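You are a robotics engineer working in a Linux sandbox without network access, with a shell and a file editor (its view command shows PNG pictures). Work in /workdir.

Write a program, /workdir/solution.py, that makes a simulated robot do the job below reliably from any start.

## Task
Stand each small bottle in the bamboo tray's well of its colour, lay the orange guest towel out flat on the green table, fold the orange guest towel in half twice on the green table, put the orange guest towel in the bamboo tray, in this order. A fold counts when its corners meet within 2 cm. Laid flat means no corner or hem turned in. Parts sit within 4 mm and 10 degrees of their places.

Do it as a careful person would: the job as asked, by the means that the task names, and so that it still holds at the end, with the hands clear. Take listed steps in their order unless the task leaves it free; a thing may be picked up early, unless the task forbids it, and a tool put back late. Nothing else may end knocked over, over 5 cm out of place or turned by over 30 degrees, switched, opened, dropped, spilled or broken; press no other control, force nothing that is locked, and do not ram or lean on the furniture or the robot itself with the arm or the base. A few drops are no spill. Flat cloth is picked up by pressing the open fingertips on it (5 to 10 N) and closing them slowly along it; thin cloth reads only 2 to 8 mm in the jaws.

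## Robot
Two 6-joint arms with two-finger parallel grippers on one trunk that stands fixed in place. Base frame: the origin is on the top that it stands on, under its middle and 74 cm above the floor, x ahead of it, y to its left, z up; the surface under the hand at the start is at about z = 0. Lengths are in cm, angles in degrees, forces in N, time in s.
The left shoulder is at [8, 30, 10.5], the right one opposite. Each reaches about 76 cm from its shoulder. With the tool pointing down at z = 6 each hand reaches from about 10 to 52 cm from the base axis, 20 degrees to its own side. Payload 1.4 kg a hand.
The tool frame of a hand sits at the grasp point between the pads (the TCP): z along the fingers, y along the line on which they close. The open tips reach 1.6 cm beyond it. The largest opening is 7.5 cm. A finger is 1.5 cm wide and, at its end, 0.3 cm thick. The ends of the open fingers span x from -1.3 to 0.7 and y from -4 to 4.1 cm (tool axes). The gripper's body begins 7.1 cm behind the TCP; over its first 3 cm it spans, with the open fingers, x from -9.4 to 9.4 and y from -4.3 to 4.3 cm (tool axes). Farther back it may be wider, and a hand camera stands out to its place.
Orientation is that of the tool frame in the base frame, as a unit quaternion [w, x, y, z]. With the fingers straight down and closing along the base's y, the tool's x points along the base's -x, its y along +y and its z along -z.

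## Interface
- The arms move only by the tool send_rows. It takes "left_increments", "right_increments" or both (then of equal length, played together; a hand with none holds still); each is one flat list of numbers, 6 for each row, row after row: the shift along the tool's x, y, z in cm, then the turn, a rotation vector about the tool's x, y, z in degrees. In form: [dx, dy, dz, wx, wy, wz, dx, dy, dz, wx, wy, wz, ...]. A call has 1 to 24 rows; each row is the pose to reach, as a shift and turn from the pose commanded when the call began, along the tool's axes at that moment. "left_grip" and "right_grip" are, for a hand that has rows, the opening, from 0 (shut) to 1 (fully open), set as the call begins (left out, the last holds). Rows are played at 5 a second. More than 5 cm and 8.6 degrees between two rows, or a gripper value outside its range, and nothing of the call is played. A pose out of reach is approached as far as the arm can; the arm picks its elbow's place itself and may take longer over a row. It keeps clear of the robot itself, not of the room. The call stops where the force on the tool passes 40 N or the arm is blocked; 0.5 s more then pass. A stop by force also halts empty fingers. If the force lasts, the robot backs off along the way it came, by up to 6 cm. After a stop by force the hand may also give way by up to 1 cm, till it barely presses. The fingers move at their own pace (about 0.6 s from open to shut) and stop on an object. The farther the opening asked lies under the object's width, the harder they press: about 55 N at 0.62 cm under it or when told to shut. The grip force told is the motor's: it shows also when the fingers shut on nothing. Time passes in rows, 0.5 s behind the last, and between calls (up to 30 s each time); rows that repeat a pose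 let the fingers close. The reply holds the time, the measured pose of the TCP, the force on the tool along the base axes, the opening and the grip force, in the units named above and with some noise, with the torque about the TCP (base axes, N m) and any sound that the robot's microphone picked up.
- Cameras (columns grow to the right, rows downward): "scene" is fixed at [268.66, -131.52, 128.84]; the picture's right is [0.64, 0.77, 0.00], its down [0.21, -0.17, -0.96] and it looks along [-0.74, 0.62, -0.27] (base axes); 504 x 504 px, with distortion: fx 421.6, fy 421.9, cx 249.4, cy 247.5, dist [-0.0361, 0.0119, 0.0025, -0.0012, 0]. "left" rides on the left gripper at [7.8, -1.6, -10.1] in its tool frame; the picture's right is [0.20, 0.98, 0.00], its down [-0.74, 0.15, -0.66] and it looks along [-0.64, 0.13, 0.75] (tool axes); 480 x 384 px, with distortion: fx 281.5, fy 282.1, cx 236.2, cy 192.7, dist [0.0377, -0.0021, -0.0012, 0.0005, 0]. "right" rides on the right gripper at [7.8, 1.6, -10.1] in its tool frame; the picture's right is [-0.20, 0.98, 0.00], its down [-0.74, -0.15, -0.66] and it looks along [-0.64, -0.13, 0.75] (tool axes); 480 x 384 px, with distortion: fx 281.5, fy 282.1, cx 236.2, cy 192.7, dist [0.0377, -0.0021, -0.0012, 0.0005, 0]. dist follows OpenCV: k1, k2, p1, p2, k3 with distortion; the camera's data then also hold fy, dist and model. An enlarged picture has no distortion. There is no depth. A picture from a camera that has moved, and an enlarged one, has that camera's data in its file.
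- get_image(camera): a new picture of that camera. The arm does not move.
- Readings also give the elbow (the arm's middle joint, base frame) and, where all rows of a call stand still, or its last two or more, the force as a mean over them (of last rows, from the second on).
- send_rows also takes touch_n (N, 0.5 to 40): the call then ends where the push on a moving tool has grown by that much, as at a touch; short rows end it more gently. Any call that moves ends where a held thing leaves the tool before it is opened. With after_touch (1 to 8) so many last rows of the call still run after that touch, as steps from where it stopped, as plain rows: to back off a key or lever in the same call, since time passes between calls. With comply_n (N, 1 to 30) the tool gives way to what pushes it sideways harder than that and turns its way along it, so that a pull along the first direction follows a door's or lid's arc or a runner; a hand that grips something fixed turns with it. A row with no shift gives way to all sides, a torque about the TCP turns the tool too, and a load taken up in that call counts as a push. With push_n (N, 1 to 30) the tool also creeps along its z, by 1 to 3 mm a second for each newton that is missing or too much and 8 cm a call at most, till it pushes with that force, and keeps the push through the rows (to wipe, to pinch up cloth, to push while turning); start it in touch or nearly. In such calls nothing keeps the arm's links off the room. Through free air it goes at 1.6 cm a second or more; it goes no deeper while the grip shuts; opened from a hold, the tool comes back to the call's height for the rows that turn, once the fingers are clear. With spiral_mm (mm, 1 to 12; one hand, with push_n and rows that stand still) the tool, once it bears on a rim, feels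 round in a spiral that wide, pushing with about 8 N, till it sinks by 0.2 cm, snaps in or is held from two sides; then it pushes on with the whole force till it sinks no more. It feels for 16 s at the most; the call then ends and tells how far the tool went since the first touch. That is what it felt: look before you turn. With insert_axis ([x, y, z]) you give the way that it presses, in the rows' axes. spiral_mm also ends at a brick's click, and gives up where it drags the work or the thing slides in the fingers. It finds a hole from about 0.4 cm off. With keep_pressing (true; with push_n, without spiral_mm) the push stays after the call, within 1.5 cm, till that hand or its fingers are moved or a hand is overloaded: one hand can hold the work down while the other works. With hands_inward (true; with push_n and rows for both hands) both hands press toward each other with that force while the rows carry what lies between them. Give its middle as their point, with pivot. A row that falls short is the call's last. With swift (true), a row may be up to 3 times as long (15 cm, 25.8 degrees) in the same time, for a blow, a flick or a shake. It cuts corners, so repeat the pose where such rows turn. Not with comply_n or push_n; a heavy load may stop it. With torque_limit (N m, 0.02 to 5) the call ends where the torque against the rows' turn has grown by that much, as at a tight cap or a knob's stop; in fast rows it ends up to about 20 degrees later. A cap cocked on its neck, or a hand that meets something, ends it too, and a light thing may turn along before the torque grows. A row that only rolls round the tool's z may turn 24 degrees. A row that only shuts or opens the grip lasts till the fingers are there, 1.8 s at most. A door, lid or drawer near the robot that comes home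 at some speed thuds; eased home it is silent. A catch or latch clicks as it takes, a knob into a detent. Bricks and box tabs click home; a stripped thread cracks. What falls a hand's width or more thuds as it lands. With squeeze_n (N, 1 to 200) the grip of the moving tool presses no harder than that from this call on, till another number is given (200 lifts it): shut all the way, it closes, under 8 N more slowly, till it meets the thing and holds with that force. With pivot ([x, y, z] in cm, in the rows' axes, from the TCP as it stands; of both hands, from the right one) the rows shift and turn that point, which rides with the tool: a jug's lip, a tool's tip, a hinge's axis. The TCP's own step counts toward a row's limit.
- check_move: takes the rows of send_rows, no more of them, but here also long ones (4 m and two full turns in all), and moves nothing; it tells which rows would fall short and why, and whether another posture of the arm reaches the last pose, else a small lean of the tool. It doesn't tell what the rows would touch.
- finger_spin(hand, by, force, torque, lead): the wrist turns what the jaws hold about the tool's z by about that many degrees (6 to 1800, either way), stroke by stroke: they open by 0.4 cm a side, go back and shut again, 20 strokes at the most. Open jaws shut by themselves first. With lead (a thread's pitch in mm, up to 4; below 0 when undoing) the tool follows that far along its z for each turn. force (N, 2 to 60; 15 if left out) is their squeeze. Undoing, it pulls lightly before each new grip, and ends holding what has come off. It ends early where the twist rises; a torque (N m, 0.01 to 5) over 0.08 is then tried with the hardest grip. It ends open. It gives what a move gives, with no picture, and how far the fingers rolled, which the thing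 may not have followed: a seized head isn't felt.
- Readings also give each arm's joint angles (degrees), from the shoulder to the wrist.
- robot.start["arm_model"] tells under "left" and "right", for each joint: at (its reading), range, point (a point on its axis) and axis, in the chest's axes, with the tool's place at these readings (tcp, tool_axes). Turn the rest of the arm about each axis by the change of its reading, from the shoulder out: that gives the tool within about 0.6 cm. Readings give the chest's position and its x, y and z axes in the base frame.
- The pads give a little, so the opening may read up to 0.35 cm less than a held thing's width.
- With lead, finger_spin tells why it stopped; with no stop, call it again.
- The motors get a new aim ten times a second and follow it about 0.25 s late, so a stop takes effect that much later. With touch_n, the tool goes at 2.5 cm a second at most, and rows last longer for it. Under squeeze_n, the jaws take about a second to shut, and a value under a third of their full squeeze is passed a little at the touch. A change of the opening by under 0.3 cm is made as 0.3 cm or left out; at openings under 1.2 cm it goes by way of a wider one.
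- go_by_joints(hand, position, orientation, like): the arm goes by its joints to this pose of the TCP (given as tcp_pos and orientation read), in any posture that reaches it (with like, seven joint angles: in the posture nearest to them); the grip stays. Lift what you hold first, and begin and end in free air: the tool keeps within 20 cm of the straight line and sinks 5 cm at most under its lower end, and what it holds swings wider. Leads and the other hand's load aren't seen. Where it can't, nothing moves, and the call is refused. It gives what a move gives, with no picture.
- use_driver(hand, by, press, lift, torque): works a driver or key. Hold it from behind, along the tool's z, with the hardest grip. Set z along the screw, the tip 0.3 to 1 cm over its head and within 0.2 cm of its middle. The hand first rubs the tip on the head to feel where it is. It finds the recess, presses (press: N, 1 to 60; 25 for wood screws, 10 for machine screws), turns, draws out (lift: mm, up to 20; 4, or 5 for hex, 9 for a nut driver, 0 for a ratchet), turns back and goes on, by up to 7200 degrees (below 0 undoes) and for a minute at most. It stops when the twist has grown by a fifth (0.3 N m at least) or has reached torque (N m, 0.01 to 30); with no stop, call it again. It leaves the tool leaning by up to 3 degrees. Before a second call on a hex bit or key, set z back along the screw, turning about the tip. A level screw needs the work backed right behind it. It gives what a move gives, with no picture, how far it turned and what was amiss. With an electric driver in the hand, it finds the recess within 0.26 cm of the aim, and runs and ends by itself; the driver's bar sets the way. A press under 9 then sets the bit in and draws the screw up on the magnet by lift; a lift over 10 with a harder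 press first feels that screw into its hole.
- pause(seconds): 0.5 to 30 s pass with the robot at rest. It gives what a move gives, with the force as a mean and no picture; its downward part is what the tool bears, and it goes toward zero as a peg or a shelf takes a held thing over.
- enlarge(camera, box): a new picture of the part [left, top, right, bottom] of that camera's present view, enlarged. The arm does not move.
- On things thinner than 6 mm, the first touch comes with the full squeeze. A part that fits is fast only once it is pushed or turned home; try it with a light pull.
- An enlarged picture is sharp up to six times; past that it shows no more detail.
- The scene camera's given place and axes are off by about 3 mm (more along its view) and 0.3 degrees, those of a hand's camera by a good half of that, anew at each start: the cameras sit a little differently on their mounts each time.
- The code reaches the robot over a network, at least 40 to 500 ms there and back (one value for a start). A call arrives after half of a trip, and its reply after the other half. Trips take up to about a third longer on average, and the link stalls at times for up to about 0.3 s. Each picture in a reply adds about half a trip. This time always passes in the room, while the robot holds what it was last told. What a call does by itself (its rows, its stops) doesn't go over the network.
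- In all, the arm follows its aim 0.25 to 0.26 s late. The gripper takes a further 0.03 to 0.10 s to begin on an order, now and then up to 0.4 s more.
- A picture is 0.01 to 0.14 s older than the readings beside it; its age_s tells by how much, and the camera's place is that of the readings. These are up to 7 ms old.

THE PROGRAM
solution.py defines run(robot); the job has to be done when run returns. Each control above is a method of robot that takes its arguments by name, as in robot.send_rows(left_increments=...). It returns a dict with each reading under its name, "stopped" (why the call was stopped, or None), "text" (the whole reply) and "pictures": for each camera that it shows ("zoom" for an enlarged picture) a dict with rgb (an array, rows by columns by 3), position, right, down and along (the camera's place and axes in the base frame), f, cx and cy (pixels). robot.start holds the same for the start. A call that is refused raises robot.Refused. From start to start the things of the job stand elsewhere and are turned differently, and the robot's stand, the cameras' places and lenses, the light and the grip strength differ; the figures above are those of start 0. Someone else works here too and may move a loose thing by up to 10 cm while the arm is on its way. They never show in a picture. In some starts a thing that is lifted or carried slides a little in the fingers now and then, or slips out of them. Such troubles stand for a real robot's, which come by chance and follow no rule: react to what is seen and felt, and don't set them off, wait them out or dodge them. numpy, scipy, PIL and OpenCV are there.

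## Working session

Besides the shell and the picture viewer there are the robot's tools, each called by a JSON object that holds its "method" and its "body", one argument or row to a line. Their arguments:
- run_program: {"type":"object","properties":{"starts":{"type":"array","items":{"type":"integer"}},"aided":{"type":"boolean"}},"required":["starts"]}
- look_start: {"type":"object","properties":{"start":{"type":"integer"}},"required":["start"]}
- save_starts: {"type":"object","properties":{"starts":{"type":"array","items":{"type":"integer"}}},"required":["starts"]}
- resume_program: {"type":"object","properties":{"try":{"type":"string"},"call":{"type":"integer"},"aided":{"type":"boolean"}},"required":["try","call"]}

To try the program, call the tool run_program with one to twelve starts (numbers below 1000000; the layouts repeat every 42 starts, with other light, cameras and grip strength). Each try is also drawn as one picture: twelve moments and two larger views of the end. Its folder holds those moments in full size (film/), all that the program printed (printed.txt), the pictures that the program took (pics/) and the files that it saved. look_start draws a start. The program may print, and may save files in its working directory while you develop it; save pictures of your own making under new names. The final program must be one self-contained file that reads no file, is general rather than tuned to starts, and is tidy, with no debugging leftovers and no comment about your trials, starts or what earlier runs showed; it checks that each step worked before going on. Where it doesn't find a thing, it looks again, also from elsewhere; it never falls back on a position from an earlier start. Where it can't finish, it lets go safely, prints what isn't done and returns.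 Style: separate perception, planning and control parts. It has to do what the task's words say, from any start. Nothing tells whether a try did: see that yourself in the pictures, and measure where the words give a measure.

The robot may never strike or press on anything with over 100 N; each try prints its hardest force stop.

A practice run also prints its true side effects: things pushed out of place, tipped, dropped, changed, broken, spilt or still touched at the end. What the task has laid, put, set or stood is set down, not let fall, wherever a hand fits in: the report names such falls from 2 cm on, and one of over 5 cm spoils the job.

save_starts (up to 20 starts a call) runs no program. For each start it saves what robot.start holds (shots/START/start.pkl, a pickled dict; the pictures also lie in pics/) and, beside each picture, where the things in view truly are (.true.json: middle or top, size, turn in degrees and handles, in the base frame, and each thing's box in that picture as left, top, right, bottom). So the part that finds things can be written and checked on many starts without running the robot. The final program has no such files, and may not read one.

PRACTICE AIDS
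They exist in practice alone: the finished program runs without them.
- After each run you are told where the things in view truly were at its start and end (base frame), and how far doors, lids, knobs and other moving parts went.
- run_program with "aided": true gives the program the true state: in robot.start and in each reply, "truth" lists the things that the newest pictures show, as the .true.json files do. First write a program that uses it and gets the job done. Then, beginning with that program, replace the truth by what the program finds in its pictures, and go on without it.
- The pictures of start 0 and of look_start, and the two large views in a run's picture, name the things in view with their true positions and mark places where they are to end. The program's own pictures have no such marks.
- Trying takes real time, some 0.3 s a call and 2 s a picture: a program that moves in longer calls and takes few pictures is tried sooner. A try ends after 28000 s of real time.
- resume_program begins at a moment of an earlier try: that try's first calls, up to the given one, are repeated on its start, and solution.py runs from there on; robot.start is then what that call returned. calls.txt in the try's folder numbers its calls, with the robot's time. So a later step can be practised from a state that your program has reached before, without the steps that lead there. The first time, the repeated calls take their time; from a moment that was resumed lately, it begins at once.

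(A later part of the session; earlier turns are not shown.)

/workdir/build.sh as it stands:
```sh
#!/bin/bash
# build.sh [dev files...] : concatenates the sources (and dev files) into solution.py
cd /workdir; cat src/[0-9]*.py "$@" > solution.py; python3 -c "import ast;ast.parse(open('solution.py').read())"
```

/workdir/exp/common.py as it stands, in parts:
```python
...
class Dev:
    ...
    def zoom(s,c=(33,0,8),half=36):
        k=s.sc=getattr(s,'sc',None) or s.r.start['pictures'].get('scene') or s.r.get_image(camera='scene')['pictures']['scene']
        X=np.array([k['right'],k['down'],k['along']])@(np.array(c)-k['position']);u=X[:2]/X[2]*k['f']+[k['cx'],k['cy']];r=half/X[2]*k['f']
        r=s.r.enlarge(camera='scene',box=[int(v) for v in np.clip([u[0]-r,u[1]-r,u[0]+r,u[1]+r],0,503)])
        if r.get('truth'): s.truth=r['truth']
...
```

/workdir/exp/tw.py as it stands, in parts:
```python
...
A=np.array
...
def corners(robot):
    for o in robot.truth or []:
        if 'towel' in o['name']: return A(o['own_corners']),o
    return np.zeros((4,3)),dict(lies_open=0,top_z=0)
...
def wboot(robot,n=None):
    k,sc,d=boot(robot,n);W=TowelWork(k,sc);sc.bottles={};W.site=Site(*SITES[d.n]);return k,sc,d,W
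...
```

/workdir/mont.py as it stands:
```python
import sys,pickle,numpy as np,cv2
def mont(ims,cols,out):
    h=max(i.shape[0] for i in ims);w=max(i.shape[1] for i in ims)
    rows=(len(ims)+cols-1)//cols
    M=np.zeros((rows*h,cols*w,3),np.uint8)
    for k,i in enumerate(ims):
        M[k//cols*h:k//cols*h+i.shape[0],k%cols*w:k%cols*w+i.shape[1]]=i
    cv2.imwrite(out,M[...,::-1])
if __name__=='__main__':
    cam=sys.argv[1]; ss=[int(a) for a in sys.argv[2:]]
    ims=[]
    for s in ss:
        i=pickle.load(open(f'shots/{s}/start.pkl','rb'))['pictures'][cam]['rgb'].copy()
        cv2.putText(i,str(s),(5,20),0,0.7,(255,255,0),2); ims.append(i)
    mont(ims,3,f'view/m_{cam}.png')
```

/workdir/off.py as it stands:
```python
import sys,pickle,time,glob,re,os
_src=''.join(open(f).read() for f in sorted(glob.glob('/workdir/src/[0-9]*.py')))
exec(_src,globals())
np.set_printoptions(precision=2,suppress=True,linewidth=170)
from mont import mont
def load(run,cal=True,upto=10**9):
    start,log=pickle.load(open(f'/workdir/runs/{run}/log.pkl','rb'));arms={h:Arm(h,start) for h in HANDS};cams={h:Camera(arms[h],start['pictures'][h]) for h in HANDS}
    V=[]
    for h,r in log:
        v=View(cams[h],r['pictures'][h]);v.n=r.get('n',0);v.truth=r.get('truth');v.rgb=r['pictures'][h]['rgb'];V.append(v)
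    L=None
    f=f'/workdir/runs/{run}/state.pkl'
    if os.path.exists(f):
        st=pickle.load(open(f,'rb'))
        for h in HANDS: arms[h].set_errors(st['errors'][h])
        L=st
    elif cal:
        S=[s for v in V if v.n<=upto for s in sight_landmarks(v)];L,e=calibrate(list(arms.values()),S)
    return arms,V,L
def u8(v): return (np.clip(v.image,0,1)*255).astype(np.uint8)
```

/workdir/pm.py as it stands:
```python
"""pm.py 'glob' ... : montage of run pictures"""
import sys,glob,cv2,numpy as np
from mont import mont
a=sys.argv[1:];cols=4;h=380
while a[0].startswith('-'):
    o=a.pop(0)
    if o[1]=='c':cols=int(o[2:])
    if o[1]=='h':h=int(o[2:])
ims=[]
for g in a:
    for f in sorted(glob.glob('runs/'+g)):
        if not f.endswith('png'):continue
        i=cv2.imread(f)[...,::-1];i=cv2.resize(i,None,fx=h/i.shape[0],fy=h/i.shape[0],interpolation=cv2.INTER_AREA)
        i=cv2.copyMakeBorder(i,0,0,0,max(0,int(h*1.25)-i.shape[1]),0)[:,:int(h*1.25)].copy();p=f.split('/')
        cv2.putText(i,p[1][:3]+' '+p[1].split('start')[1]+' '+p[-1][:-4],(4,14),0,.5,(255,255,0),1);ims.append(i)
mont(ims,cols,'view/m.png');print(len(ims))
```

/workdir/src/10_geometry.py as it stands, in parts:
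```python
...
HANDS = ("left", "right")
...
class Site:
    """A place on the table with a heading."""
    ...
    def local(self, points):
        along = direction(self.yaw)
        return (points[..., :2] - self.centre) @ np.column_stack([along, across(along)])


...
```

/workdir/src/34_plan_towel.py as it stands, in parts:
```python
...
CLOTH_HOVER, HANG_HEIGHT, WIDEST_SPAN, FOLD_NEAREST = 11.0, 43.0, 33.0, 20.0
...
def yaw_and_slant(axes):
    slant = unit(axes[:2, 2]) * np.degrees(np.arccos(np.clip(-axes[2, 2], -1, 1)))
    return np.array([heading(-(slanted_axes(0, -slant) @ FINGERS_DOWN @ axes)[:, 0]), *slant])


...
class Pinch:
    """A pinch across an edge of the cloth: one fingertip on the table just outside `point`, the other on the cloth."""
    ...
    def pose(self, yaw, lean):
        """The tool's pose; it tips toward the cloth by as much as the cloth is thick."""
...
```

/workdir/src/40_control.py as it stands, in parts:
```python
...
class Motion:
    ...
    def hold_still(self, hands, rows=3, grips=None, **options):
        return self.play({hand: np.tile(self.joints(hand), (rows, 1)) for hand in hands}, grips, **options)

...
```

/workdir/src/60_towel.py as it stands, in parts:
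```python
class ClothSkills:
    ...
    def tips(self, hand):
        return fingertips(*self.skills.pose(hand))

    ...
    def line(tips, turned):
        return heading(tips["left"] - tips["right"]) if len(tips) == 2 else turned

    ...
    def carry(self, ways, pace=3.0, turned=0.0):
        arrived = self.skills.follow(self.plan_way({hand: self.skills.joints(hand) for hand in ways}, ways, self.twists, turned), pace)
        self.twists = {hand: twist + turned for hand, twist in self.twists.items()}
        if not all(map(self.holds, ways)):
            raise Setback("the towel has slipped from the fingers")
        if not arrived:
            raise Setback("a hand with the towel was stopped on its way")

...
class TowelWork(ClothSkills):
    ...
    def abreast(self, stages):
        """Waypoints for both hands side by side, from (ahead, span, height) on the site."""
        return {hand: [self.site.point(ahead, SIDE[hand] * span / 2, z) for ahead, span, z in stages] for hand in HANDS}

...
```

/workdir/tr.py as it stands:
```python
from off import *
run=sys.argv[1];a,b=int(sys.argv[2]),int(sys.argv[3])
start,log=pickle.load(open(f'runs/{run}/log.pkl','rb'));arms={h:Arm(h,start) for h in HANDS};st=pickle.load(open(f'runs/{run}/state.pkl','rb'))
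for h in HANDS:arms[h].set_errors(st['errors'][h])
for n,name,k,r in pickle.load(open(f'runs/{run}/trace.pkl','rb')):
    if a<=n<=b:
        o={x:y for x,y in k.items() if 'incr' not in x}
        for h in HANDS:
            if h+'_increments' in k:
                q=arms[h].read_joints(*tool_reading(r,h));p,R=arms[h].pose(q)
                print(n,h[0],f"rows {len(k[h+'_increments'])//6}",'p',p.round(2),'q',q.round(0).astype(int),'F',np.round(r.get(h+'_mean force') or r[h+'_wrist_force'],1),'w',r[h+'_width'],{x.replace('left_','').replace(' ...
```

View /workdir/view/m.png

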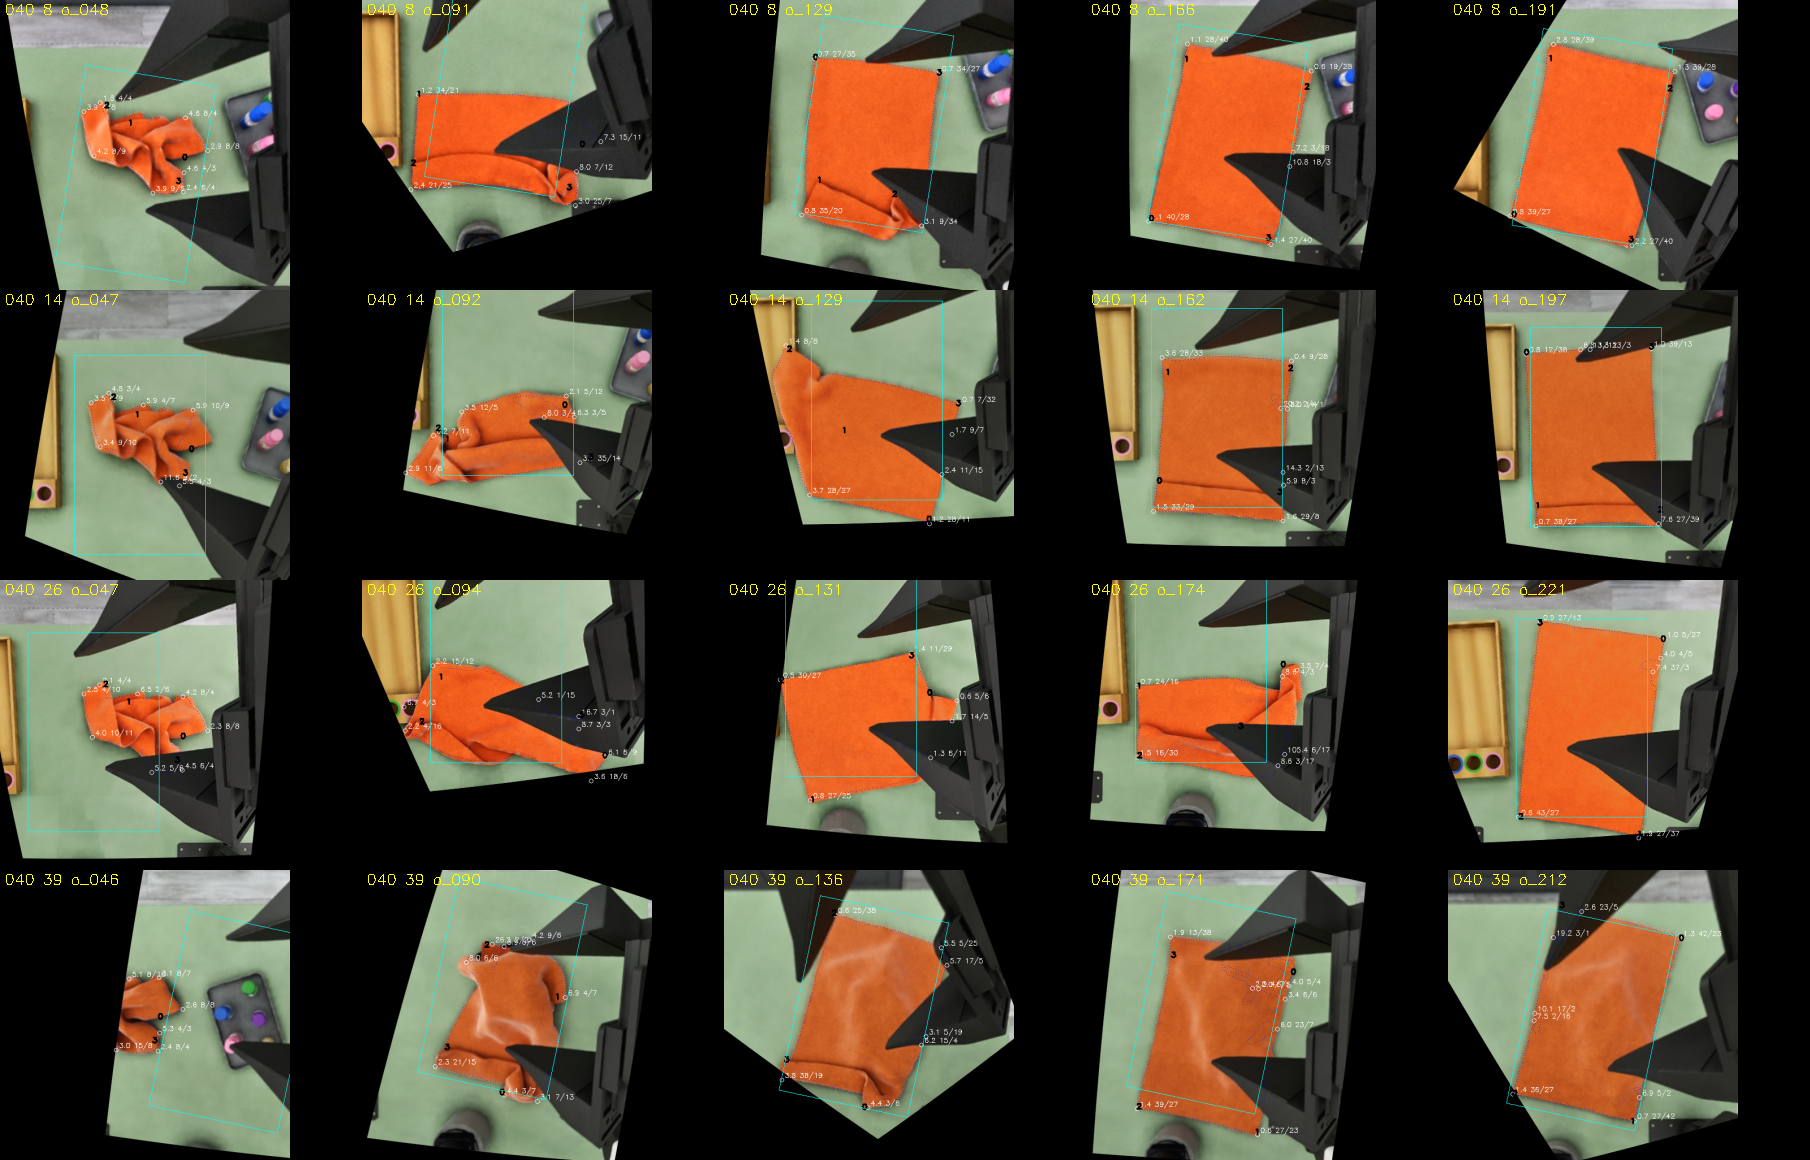

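```bash
cd /workdir; python3 pm.py -c5 -h290 '040_start8/pics/*_zoom.png' '040_start3/pics/1*_zoom.png' '040_start14/pics/*_zoom.png' '040_start26/pics/*_zoom.png' '040_start1/pics/*_zoom.png' '040_start32/pics/*_zoom.png'
```

```text
18
```

View /workdir/view/m.png

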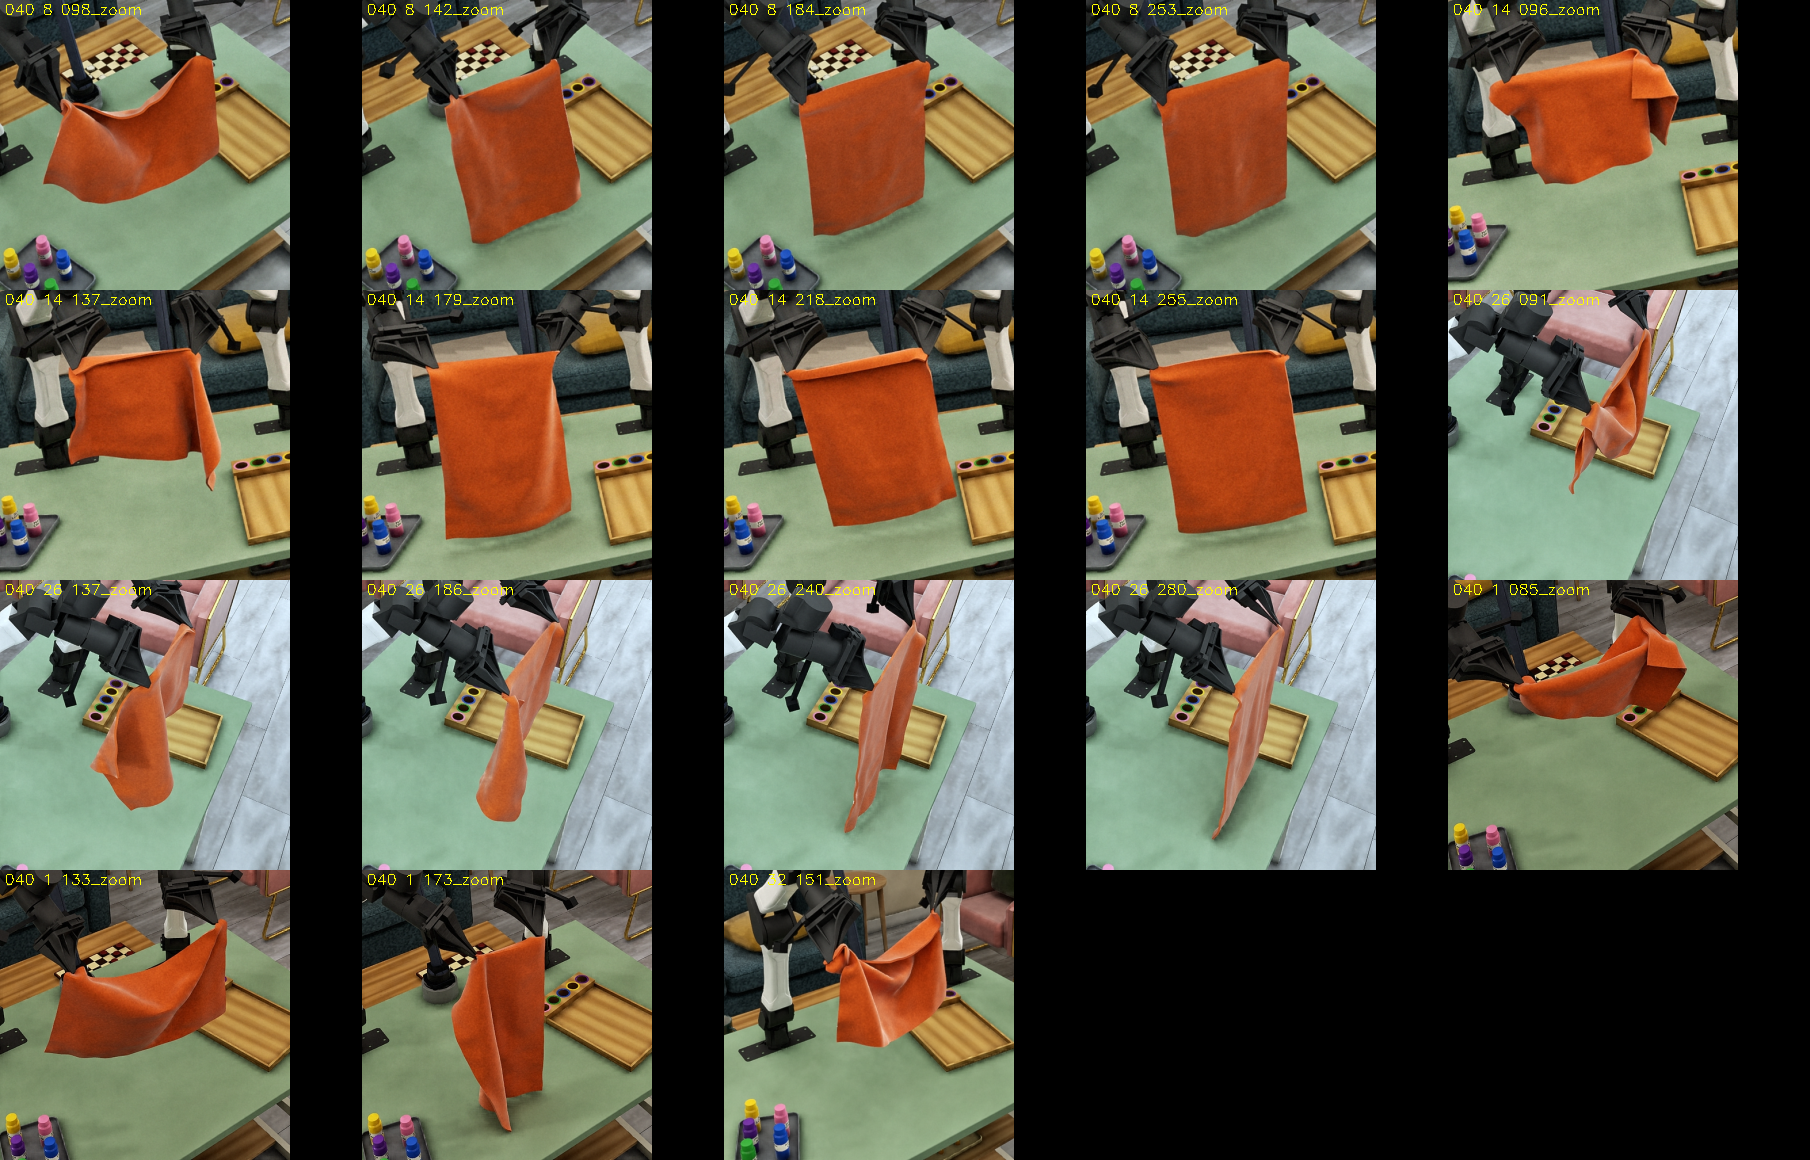

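```bash
cd /workdir; grep -n enlarge runs/040_start8/calls.txt runs/040_start14/calls.txt; python3 tr.py 040_start8 146 158; cat > exp/e18.py <<'E'
@guarded
def run(robot):
    p=robot.start['left_tcp_pos'];n=8 if p[1]<5.5 else 14
    k,sc,d,W=wboot(robot,n);W.site={8:Site(A([34,-5.5]),-9),14:Site(A([36.5,-5]),0)}[n];print(n)
    W.held={h:Pinch(0,0) for h in HANDS};line=W.line({h:W.tips(h) for h in HANDS},0);W.twists={h:yaw_and_slant(k.pose(h)[1])[0]-line for h in HANDS}
    span={8:25.6,14:22.9}[n];s=23.75
    def tw(tag):
        d.zoom(c=(54,W.site.centre[1],8),half=22);C,o=corners(robot);C=C[np.argsort(C[:,2])[:2]];L=W.site.local(C);i=np.argsort(L[:,1])
        print(tag,'hem',np.c_[L[i],C[i,2]].round(1).tolist(),'hand',W.site.local(W.tips('left')).round(1),W.tips('left')[2].round(1),flush=True)
    for name,stages in [('P0',[([(s-6,38),(s-14,30)],2.5)]),('ramp9',[([(s-9,39.5),(s-14,30)],2.5)]),('ramp6',[([(s-6,40),(s-14,30)],2.5)]),
                        ('slow',[([(s,41.5),(s-5,39.5)],0.8),([(s-14,30)],2.5)]),('fast',[([(s-14,30)],4.0)]),('down',[([(s,36)],1.5),([(s-14,30)],2.5)]),
                        ('drag',[([(s-6,38),(s-14,36),(s-14,30)],2.5)])]:
        W.carry(W.abreast([(s-10,span,HANG_HEIGHT),(s,span,HANG_HEIGHT)]),2.0);k.hold_still(HANDS,4);tw('hang')
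        for st,pace in stages: W.carry(W.abreast([(a,span,z) for a,z in st]),pace)
        tw(name)
E
./build.sh exp/common.py exp/tw.py exp/e18.py; python3 tr.py 040_start14 145 149
```

```text
runs/040_start8/calls.txt:75:75 163.9 s enlarge
runs/040_start8/calls.txt:112:112 251.6 s enlarge
runs/040_start8/calls.txt:149:149 336.2 s enlarge
runs/040_start8/calls.txt:211:211 481.6 s enlarge
runs/040_start14/calls.txt:75:75 150.3 s enlarge
runs/040_start14/calls.txt:110:110 222.1 s enlarge
runs/040_start14/calls.txt:146:146 300.9 s enlarge
runs/040_start14/calls.txt:182:182 373.6 s enlarge
runs/040_start14/calls.txt:215:215 444.2 s enlarge
146 l rows 2 p [46.55  6.19 43.77] q [-37  14  42  55   5 -58] F [ 0.4 -2.8  0.9] w 0.24  
146 r rows 2 p [ 42.55 -20.62  43.93] q [24  4 43 72 -9 59] F [1.2 2.7 1.5] w 0.27  
147 l rows 4 p [46.58  6.56 43.91] q [-36  14  40  56   3 -58] F [ 0.1 -7.6  3.9] w 0.24  
147 r rows 4 p [ 42.41 -20.9   44.14] q [23  4 41 74 -7 58] F [1.2 4.7 1.2] w 0.27  
148 l rows 2 p [46.62  6.56 43.85] q [-36  15  40  57   3 -58] F [-0.  -6.2  1.3] w 0.24  
148 r rows 2 p [ 42.42 -20.9   44.11] q [23  4 42 74 -7 58] F [1.2 5.5 0.9] w 0.27  
150 l rows 10 p [58.06  4.73 43.11] q [-31  25  43  29   3 -63] F [-5.  -3.5 -3.9] w 0.24  
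150 r rows 10 p [ 53.8  -22.6   43.34] q [16 14 44 52 -6 63] F [-0.8  5.1 -2.9] w 0.27  
151 l rows 4 p [58.05  4.74 43.13] q [-31  25  43  29   3 -63] F [-3.1 -4.6 -2.2] w 0.24  
151 r rows 4 p [ 53.83 -22.64  43.38] q [16 14 44 52 -6 63] F [-0.5  5.2 -2.1] w 0.27  
152 l rows 14 p [38.15  6.77 23.02] q [-42  18  60  80   2 -48] F [-1.9 -0.9 -1.3] w 0.24  
152 r rows 14 p [ 33.9  -18.91  22.91] q [31 -1 83 79 -5 46] F [1.5 2.4 1.4] w 0.27  
153 l rows 14 p [16.68 10.57  2.68] q [-60  -3 129  49 -12 -31] F [ 0.3 -4.5  0.4] w 0.24  
153 r rows 14 p [ 12.07 -14.83   2.78] q [ 77  -7 135  53  -4  11] F [1.7 2.6 3.7] w 0.27  
154 l rows 3 p [16.29 11.37  2.69] q [-60  -2 129  51 -11 -31] F [ 0.1 -0.8  0.2] w 3.63 {'grip': 0.48} 
154 r rows 3 p [ 12.29 -14.46   2.74] q [ 77  -7 135  52  -5  10] F [0.5 0.8 1.2] w 3.57 {'grip': 0.48} 
155 l rows 7 p [15.75 11.56  3.14] q [-61  -4 129  52 -11 -30] F [ 1.2 -0.6  0.6] w 3.63  
155 r rows 7 p [ 11.6  -15.33   3.06] q [ 79  -9 136  54  -5   9] F [ 0.1 -0.9  1. ] w 3.57  
156 l rows 5 p [15.75 11.62 12.87] q [-61  -7 110  75 -11 -30] F [-0.5  0.7 -1.4] w 3.63  
157 l rows 19 p [27.59 39.9  18.55] q [25 -5 94 81  0  0] F [-0.5 -0.4 -1.5] w 7.5 {'grip': 1.0} 
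158 r rows 5 p [ 11.55 -15.45  12.93] q [ 79 -14 117  78  -5   9] F [ 1.8 -0.7 -2.2] w 3.57  
145 l rows 2 p [47.15  7.68 43.93] q [ -30   14   43   66   -7 -112] F [ 0.8 -6.3  1. ] w 0.23  
145 r rows 2 p [ 47.05 -17.6   44.  ] q [  6  11  42  66  14 -73] F [ 0.4  6.  -1.1] w 0.23  
147 l rows 3 p [47.49  7.81 43.91] q [ -30   15   42   66   -7 -111] F [-2.3 -3.  -1.5] w 0.23  
147 r rows 3 p [ 47.2  -17.18  43.86] q [  6  11  42  66  13 -73] F [-0.3  3.4 -2.8] w 0.23  
148 l rows 4 p [47.49  7.81 43.91] q [ -30   15   42   66   -7 -111] F [-1.8 -3.9 -2.3] w 0.23  
148 r rows 4 p [ 47.21 -17.18  43.87] q [  6  11  42  66  13 -73] F [-0.8  3.9 -1.9] w 0.23  
149 l rows 24 p [17.69  5.42  2.8 ] q [ -87   17  119   66   28 -109] F [-1.9 -1.8  7.1] w 0.23  
149 r rows 24 p [ 17.87 -16.63   2.81] q [  29  -26  150   54    7 -114] F [ 1.7 -1.  10.9] w 0.23  
```

```bash
cd /workdir; ls; wc -l src/*.py exp/*.py
```

```text
__pycache__
build.sh
cal0.pkl
cal0.py
cal1.py
cal2.pkl
col0.py
col3.pkl
dev.py
exp
fake.py
kin0.py
lay.py
lay2.py
lib0.py
mont.py
mrun.py
off.py
per0.py
pics
pm.py
pnp0.py
runs
shots
solution.py
src
start0
summ.py
t1.py
t10.py
t11.py
t12.py
t13.py
t14.py
t15.py
t16.py
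t17.py
t18.py
t19.py
t2.py
t20.py
t21.py
t22.py
t23.py
t3.py
t4.py
t5.py
t6.py
t7.py
t8.py
t9.py
tcal.py
tcal2.py
tcal3.py
tcal4.py
tcal5.py
tcal6.py
tcal7.py
tcol.py
tcol2.py
tcol3.py
tmap.py
tr.py
view
   340 src/10_geometry.py
   307 src/20_perception.py
   101 src/22_map.py
   103 src/24_outline.py
    99 src/30_planning.py
   117 src/32_plan_bottles.py
   150 src/34_plan_towel.py
   101 src/40_control.py
    61 src/45_skills.py
   155 src/50_survey.py
   193 src/55_bottles.py
   277 src/60_towel.py
    73 exp/common.py
    11 exp/e1.py
    10 exp/e10.py
    11 exp/e11.py
    10 exp/e12.py
    12 exp/e13.py
     7 exp/e14.py
    28 exp/e15.py
     7 exp/e16.py
     6 exp/e17.py
    15 exp/e18.py
    14 exp/e2.py
    13 exp/e3.py
    19 exp/e4.py
     5 exp/e5.py
    15 exp/e6.py
    16 exp/e7.py
    11 exp/e8.py
    38 exp/e9.py
    20 exp/ed.py
    88 exp/tw.py
  2433 total
```

```bash
cd /workdir; cat src/60_towel.py
```

```text
class ClothSkills:
    """Looking at the towel, pinching it, carrying it and letting it go."""

    def __init__(self, skills, scene):
        self.skills, self.scene = skills, scene
        self.outline = None
        self.held, self.twists = {}, {}

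    def clearance(self, hand, neighbour=None):
        arm, blocks = self.skills.arms[hand], self.scene.blocks()
        return lambda joints: arm.clearance(joints, blocks, neighbour, PINCH_OPENING, floor=-1.5)

    def holds(self, hand):
        return 0.12 < self.skills.width(hand) < 3.0

    def tips(self, hand):
        return fingertips(*self.skills.pose(hand))

    def span(self):
        return norm(self.tips("left") - self.tips("right"))

    def look(self, targets, layers=1):
        """Takes the towel's outline from steep views that show each point, if they can, twice."""
        skills, hand = self.skills, nearest_hand(targets.mean(axis=0))
        skills.park(OTHER[hand])
        joints, shown, fineness = skills.viewpoints(hand, targets, (30, 52), 60)
        places = skills.arms[hand].camera(joints)[0]
        worth = shown * np.sqrt(np.maximum(fineness, 0)) * unit(places[:, None] - targets)[..., 2] ** 2
        views, seen, apart = [], np.zeros(len(targets)), np.ones(len(joints))
        while len(joints) and (len(views) < 2 or len(views) < 4 and shown[:, seen == 0].any()):
            best = (worth @ 0.1 ** seen * apart / np.sum(0.1 ** seen) - joint_distance(joints, skills.joints(hand)) / 2000).argmax()
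            views.append(skills.view_from(hand, joints[best]))
            seen, apart = seen + shown[best], np.minimum(apart, 0.3 + norm(places - places[best]) / 25)
        if not views:
            raise Setback("there is no place to look at the towel from")
        skills.park(hand)
        self.outline = Outline(views, self.scene.table, layers)
        return self.outline

    def shift_seen(self, hand, point, guess=np.zeros(2), reach=2.0):
        """How far the towel's border round a point lies from where it was, as this hand's camera shows it."""
        return self.outline.shift_to(Outline([self.skills.snap(hand)], self.scene.table, self.outline.layers), point, guess, reach)

    def plan(self, choices):
        """The best pinches and postures for some hands, while any other hand is parked."""
        bodies = {hand: None if OTHER[hand] in choices else self.skills.arms[OTHER[hand]].all_spheres(parked(OTHER[hand])) for hand in choices}
        return plan_pinches(self.skills.arms, choices, {hand: self.clearance(hand, bodies[hand]) for hand in choices})

    def approach(self, grips):
        """Brings the open hands above their (pinch, posture) grips; gives the poses that a last look calls for."""
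        skills = self.skills
        if grips is None:
            raise Setback("the hands can't get at the towel")
        poses = {hand: skills.arms[hand].pose(joints) for hand, (_, joints) in grips.items()}
        for hand in sorted(poses, key=lambda hand: -norm(poses[hand][0] - skills.arms[hand].base)):
            pinch, joints = grips[hand]
            skills.travel(hand, hovering(skills.arms[hand], joints), pinch.opening)
        for hand, (pinch, _) in grips.items():
            place, axes = poses[hand]
            poses[hand] = place + at_height(pinch.inward * (self.shift_seen(hand, pinch.point) @ pinch.inward), 0), axes
        return poses

    def take(self, grips):
        """Presses the open fingertips down, closes them along the cloth and lifts it a little."""
        skills, poses = self.skills, self.approach(grips)
        if not skills.glide({hand: [(place + 4 * UP, axes), (place + 1.6 * UP, axes)] for hand, (place, axes) in poses.items()}, 2.0):
            raise Setback("something is in the way of the towel")
        skills.glide({hand: [(place + 1.0 * UP, axes)] for hand, (place, axes) in poses.items()}, SLOW)
        down = unit(np.sum([-UP @ axes for _, axes in poses.values()], axis=0))
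        skills.hold_still(poses, 8, push_n=PINCH_PUSH, insert_axis=down.tolist())
        self.held = {hand: pinch for hand, (pinch, _) in grips.items()}
        self.shut()
        skills.shift(dict.fromkeys(poses, 2.5 * UP))
        line = self.line({hand: self.tips(hand) for hand in poses}, 0.0)
        self.twists = {hand: yaw_and_slant(axes)[0] - line for hand, (_, axes) in poses.items()}
        if not all(map(self.holds, poses)):
            raise Setback("the pinch did not take the towel")

    def shut(self):
        """On several layers the hand follows the closing jaws, so that the finger on the cloth does not drag the top one."""
        skills = self.skills
        for hand, pinch in self.held.items():
            openings = np.linspace(pinch.opening, 0.5 * pinch.layers, 4)
            for before, after in zip(openings, openings[1:]) if pinch.layers > 1 else ():
                skills.shift({hand: at_height(pinch.inward * (before - after) / 2, 0)}, grips={hand: after if after > openings[-1] else 0})
        skills.set_jaws(dict.fromkeys(self.held, 0), 4)

    @staticmethod
    def line(tips, turned):
        return heading(tips["left"] - tips["right"]) if len(tips) == 2 else turned

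    def plan_way(self, starts, ways, twists, turned=0.0):
        """Joint paths that take the fingertips through waypoints; two hands turn with the line between them, one as told."""
        skills, hands = self.skills, list(ways)
        arms = [skills.arms[hand] for hand in hands]
        keys = np.stack([[fingertips(*arm.pose(starts[arm.hand])), *ways[arm.hand]] for arm in arms], axis=1)
        counts = 1 + (norm(np.diff(keys, axis=0)).max(axis=1) / 3).astype(int)
        tips = np.concatenate([keys[:1]] + [np.linspace(a, b, count + 1)[1:] for a, b, count in zip(keys, keys[1:], counts)])
        yaws = self.line(dict(zip(hands, tips.swapaxes(0, 1))), np.linspace(0, turned, len(tips)))[:, None] + [twists[hand] for hand in hands]

        def gaps(joints):
            bodies = {hand: arm.all_spheres(joints[..., i, :], PINCH_OPENING) for i, (hand, arm) in enumerate(zip(hands, arms))}
            return np.stack([self.clearance(hand, bodies.get(OTHER[hand], skills.body(OTHER[hand])))(joints[..., i, :])
                             for i, hand in enumerate(hands)], -1)

        paths = plan_carrying(arms, [starts[hand] for hand in hands], tips, yaws, gaps)
        if Arm.joint_margin(paths[1:]).min() < -1 or np.abs(np.diff(paths, axis=0)).max() > 40 or gaps(paths).min() < min(gaps(paths[0]).min() - 0.3, 0):
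            raise Setback("there is no clear way for the hands with the towel")
        return dict(zip(hands, paths.swapaxes(0, 1)))

    def carry(self, ways, pace=3.0, turned=0.0):
        arrived = self.skills.follow(self.plan_way({hand: self.skills.joints(hand) for hand in ways}, ways, self.twists, turned), pace)
        self.twists = {hand: twist + turned for hand, twist in self.twists.items()}
        if not all(map(self.holds, ways)):
            raise Setback("the towel has slipped from the fingers")
        if not arrived:
            raise Setback("a hand with the towel was stopped on its way")

    def let_go(self, away):
        """Opens the jaws and draws the fingers away from the edge that they held, so that it falls flat."""
        skills, held, self.held = self.skills, self.held, {}
        skills.set_jaws({hand: pinch.opening for hand, pinch in held.items()}, 3)
        places = {hand: skills.pose(hand)[0] + at_height(1.5 * away, 1.0) for hand in held}
        skills.glide({hand: [(place, None), (at_height(place, max(place[2], HOVER)), None)] for hand, place in places.items()}, 2.5)


class TowelWork(ClothSkills):
    """Spreads the towel, folds it and puts it in the tray."""

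    def __init__(self, skills, scene):
        super().__init__(skills, scene)
        self.site = None

    def prepare(self):
        views = self.scene.map_middle()
        self.site = plan_site(self.skills.arms.values(), self.scene.table)
        self.outline = Outline(views, self.scene.table)

    def look_at_site(self):
        return self.look(self.site.point(*np.mgrid[-24:25:6, -16:17:8].reshape(2, -1)))

    def abreast(self, stages):
        """Waypoints for both hands side by side, from (ahead, span, height) on the site."""
        return {hand: [self.site.point(ahead, SIDE[hand] * span / 2, z) for ahead, span, z in stages] for hand in HANDS}

    def plan_pair(self, left, right):
        wanted = across(unit(left.tip - right.tip))
        return self.plan({"left": list(corner_pinches(left, wanted)), "right": list(corner_pinches(right, wanted))})

    def choose_corners(self):
        """Grips at the two corners that both hands can take and that are most like the ends of a short edge."""
        pairs = [(pair_cost(*pair) + self.skills.random.uniform(), pair) for pair in itertools.combinations(self.outline.corners[:9], 2)
                 if norm(pair[0].tip - pair[1].tip) > 12]
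        best, least = None, np.inf
        for cost, pair in sorted(pairs, key=lambda entry: entry[0]):
            if cost > least:
                break
            for left, right in (pair, pair[::-1]):
                if left.tip[1] > right.tip[1] - 10:
                    grips, effort = self.plan_pair(left, right)
                    if cost + effort / 15 < least:
                        best, least = grips, cost + effort / 15
        if best is None:
            raise Setback("the towel shows no two corners that the hands can take")
        return best

    def tension(self):
        self.skills.hold_still(HANDS, 2)
        return (self.skills.force("right") - self.skills.force("left"))[:2] @ across(direction(self.site.yaw))

    def stretch(self, ahead):
        """Hangs the towel up and draws the hands apart till its top edge is taut; gives their span."""
        span = min(self.span(), TOWEL_WIDTH - 5)
        ways = self.abreast([(ahead, span, HANG_HEIGHT)])
        middle = np.mean([self.tips(hand) for hand in HANDS], axis=0)
        lifted = {hand: at_height(middle + (self.tips(hand) - middle) * span / self.span(), 15) for hand in HANDS}
        self.carry({hand: [lifted[hand], *ways[hand]] for hand in HANDS})
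        slack = self.tension()
        while span < WIDEST_SPAN:
            span += 1.5
            self.carry(self.abreast([(ahead, span, HANG_HEIGHT)]), 1.0)
            if self.tension() > slack + 7:
                return self.span() - 1.0
        return span

    def lay(self, span, start):
        """Lets the hanging towel down toward the robot, so that its lower edge comes to lie at the far side."""
        end = -TOWEL_LENGTH / 2 + self.held["left"].flap
        self.carry(self.abreast([(start, span, HANG_HEIGHT)]), 1.5)
        self.skills.hold_still(HANDS, 4)
        left_over = max(end - start + TOWEL_LENGTH, 0)
        self.carry(self.abreast([(start - 6, span, HANG_HEIGHT - 5), (end + 4, span, 4 + left_over), (end, span, 1.0)]), 2.5)
        self.let_go(-direction(self.site.yaw))

    def spread(self):
        """Hangs the towel from two corners and lays it down again, till it lies flat."""
        whole = False
        for _ in range(SPREAD_ROUNDS):
            sheet = self.look_at_site().sheet(self.site.yaw)
            if sheet.measures(TOWEL_LENGTH, TOWEL_WIDTH, 1.4):
                return sheet
            try:
                self.take(self.choose_corners())
                span = self.stretch(12)
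                whole = abs(span - (TOWEL_WIDTH - 2 * PINCH_INSET)) < 2.2 and not whole
                self.lay(span, TOWEL_LENGTH / 2 + 2 if whole else 12)
            except Setback as setback:
                print(f"Trying again: {setback}.")
                self.free_hands()
        raise Setback("the towel does not come to lie flat")

    def free_hands(self):
        """Lowers what is still held onto the site, lets it go and draws both arms back."""
        skills = self.skills
        holding = [hand for hand in self.held if self.holds(hand)]
        empty = [hand for hand in self.held if hand not in holding]
        if empty:
            skills.set_jaws(dict.fromkeys(empty, PINCH_OPENING))
        for hand in empty:
            skills.park(hand)
        ways = {hand: [(at_height(skills.pose(hand)[0], 3.0), None)] for hand in holding}
        if holding and max(self.tips(hand)[2] for hand in holding) > 6:
            ways = {hand: [(self.site.point(-12, SIDE[hand] * (len(holding) - 1) * min(self.span(), 24) / 2, z), axes) for z, axes in (
                (12, tool_axes(heading(self.site.centre - skills.arms[hand].base[:2]))), (3, None))] for hand in holding}
        if holding:
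            skills.glide(ways, 2.5)
            self.held = {hand: self.held[hand] for hand in holding}
            self.let_go(-direction(self.site.yaw))
        self.held = {}
        for hand in sorted(HANDS, key=lambda hand: -SIDE[hand] * skills.pose(hand)[0][1]):
            skills.park(hand)

    def fold(self, grips, goals, way, length, pull=0.0):
        """Folds the pinched edge over onto the goals; on the way up it draws the towel in by `pull`."""
        self.take(grips)
        layers = max(pinch.layers for pinch in self.held.values())
        ends = {hand: goals[hand] - way * pinch.flap for hand, pinch in self.held.items()}
        top, before, shifts = 2 * layers * TOWEL_THICKNESS, length / 5, dict.fromkeys(ends, -pull * way)

        def stages(*steps):
            return {hand: [at_height(end + shifts[hand] - back * way, z) for back, z in steps] for hand, end in ends.items()}

        peak = [(length / 2 - 1.5, 0.69 * length)] if pull else []
        self.carry(stages(*peak, (length / 2 - 0.5, length / 2 - 7), (before, top + 1.1 * before)), 2.0)
        shifts = {hand: self.shift_seen(hand, goals[hand], -pull * way, 6.0 if pull else 2.5) for hand in ends}
        if not pull:
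            shifts = {hand: way * (shift @ way) for hand, shift in shifts.items()}
        self.carry(stages((2.5, top + 3), (0, top + 0.3)), 1.5)
        self.let_go(way)

    def fold_length(self, sheet):
        """Folds the near edge of the flat towel onto the far one."""
        way = direction(sheet.yaw)
        grips, _ = self.plan({hand: [(Pinch(sheet.corners[-1, SIDE[hand]].tip - SIDE[hand] * PINCH_INSET * across(way), way), 0)] for hand in HANDS})
        goals = {hand: sheet.corners[1, SIDE[hand]].tip - (SIDE[hand] * (PINCH_INSET - 0.35) + 0.5) * across(way) for hand in HANDS}
        self.fold(grips, goals, way, TOWEL_LENGTH, max(sheet.centre[0] - np.clip(self.scene.tray.bed[0] - TOWEL_LENGTH / 4, FOLD_NEAREST, FOLD_NEAREST + 4), 0.1))

    def plan_side_fold(self, sheet, side, near_hand):
        """The cost, grips, goals and way of folding one side of the halved towel onto the other."""
        along = direction(sheet.yaw)
        way, ends = -side * across(along), {near_hand: -1, OTHER[near_hand]: 1}
        places = {edge: {hand: sheet.corners[end, edge].tip - end * PINCH_INSET * along for hand, end in ends.items()} for edge in (1, -1)}
        grips, cost = self.plan({hand: [(Pinch(place, way, 2), 0)] for hand, place in places[side].items()})
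        return cost, grips, {hand: place - 0.7 * way for hand, place in places[-side].items()}, way

    def stow(self, sheet, side, hand):
        """Takes the folded towel by its closed long side and draws it over the tray's rim into the bed."""
        outward, tray = side * across(direction(sheet.yaw)), self.scene.tray
        pinch = Pinch((sheet.corners[1, side].tip + sheet.corners[-1, side].tip) / 2, -outward, 4)
        self.take(self.plan({hand: [(pinch, 0)]})[0])
        bed = Site(tray.bed, heading(across(tray.along) * np.sign(across(tray.along) @ outward)))
        entry, last = max(bed.local(self.tips(hand))[0] + 3, -TRAY_WIDTH), sheet.size[1] / 2 - pinch.flap
        self.carry({hand: [bed.point(entry, 0, 7)]}, 1.5, wrap(bed.yaw - heading(outward)))
        self.carry({hand: [bed.point(-TRAY_WIDTH / 2, 0, 8), bed.point(last - 3, 0, 7), bed.point(last, 0, TRAY_FLOOR + 2.0)]}, 1.5)
        self.let_go(direction(bed.yaw))
```

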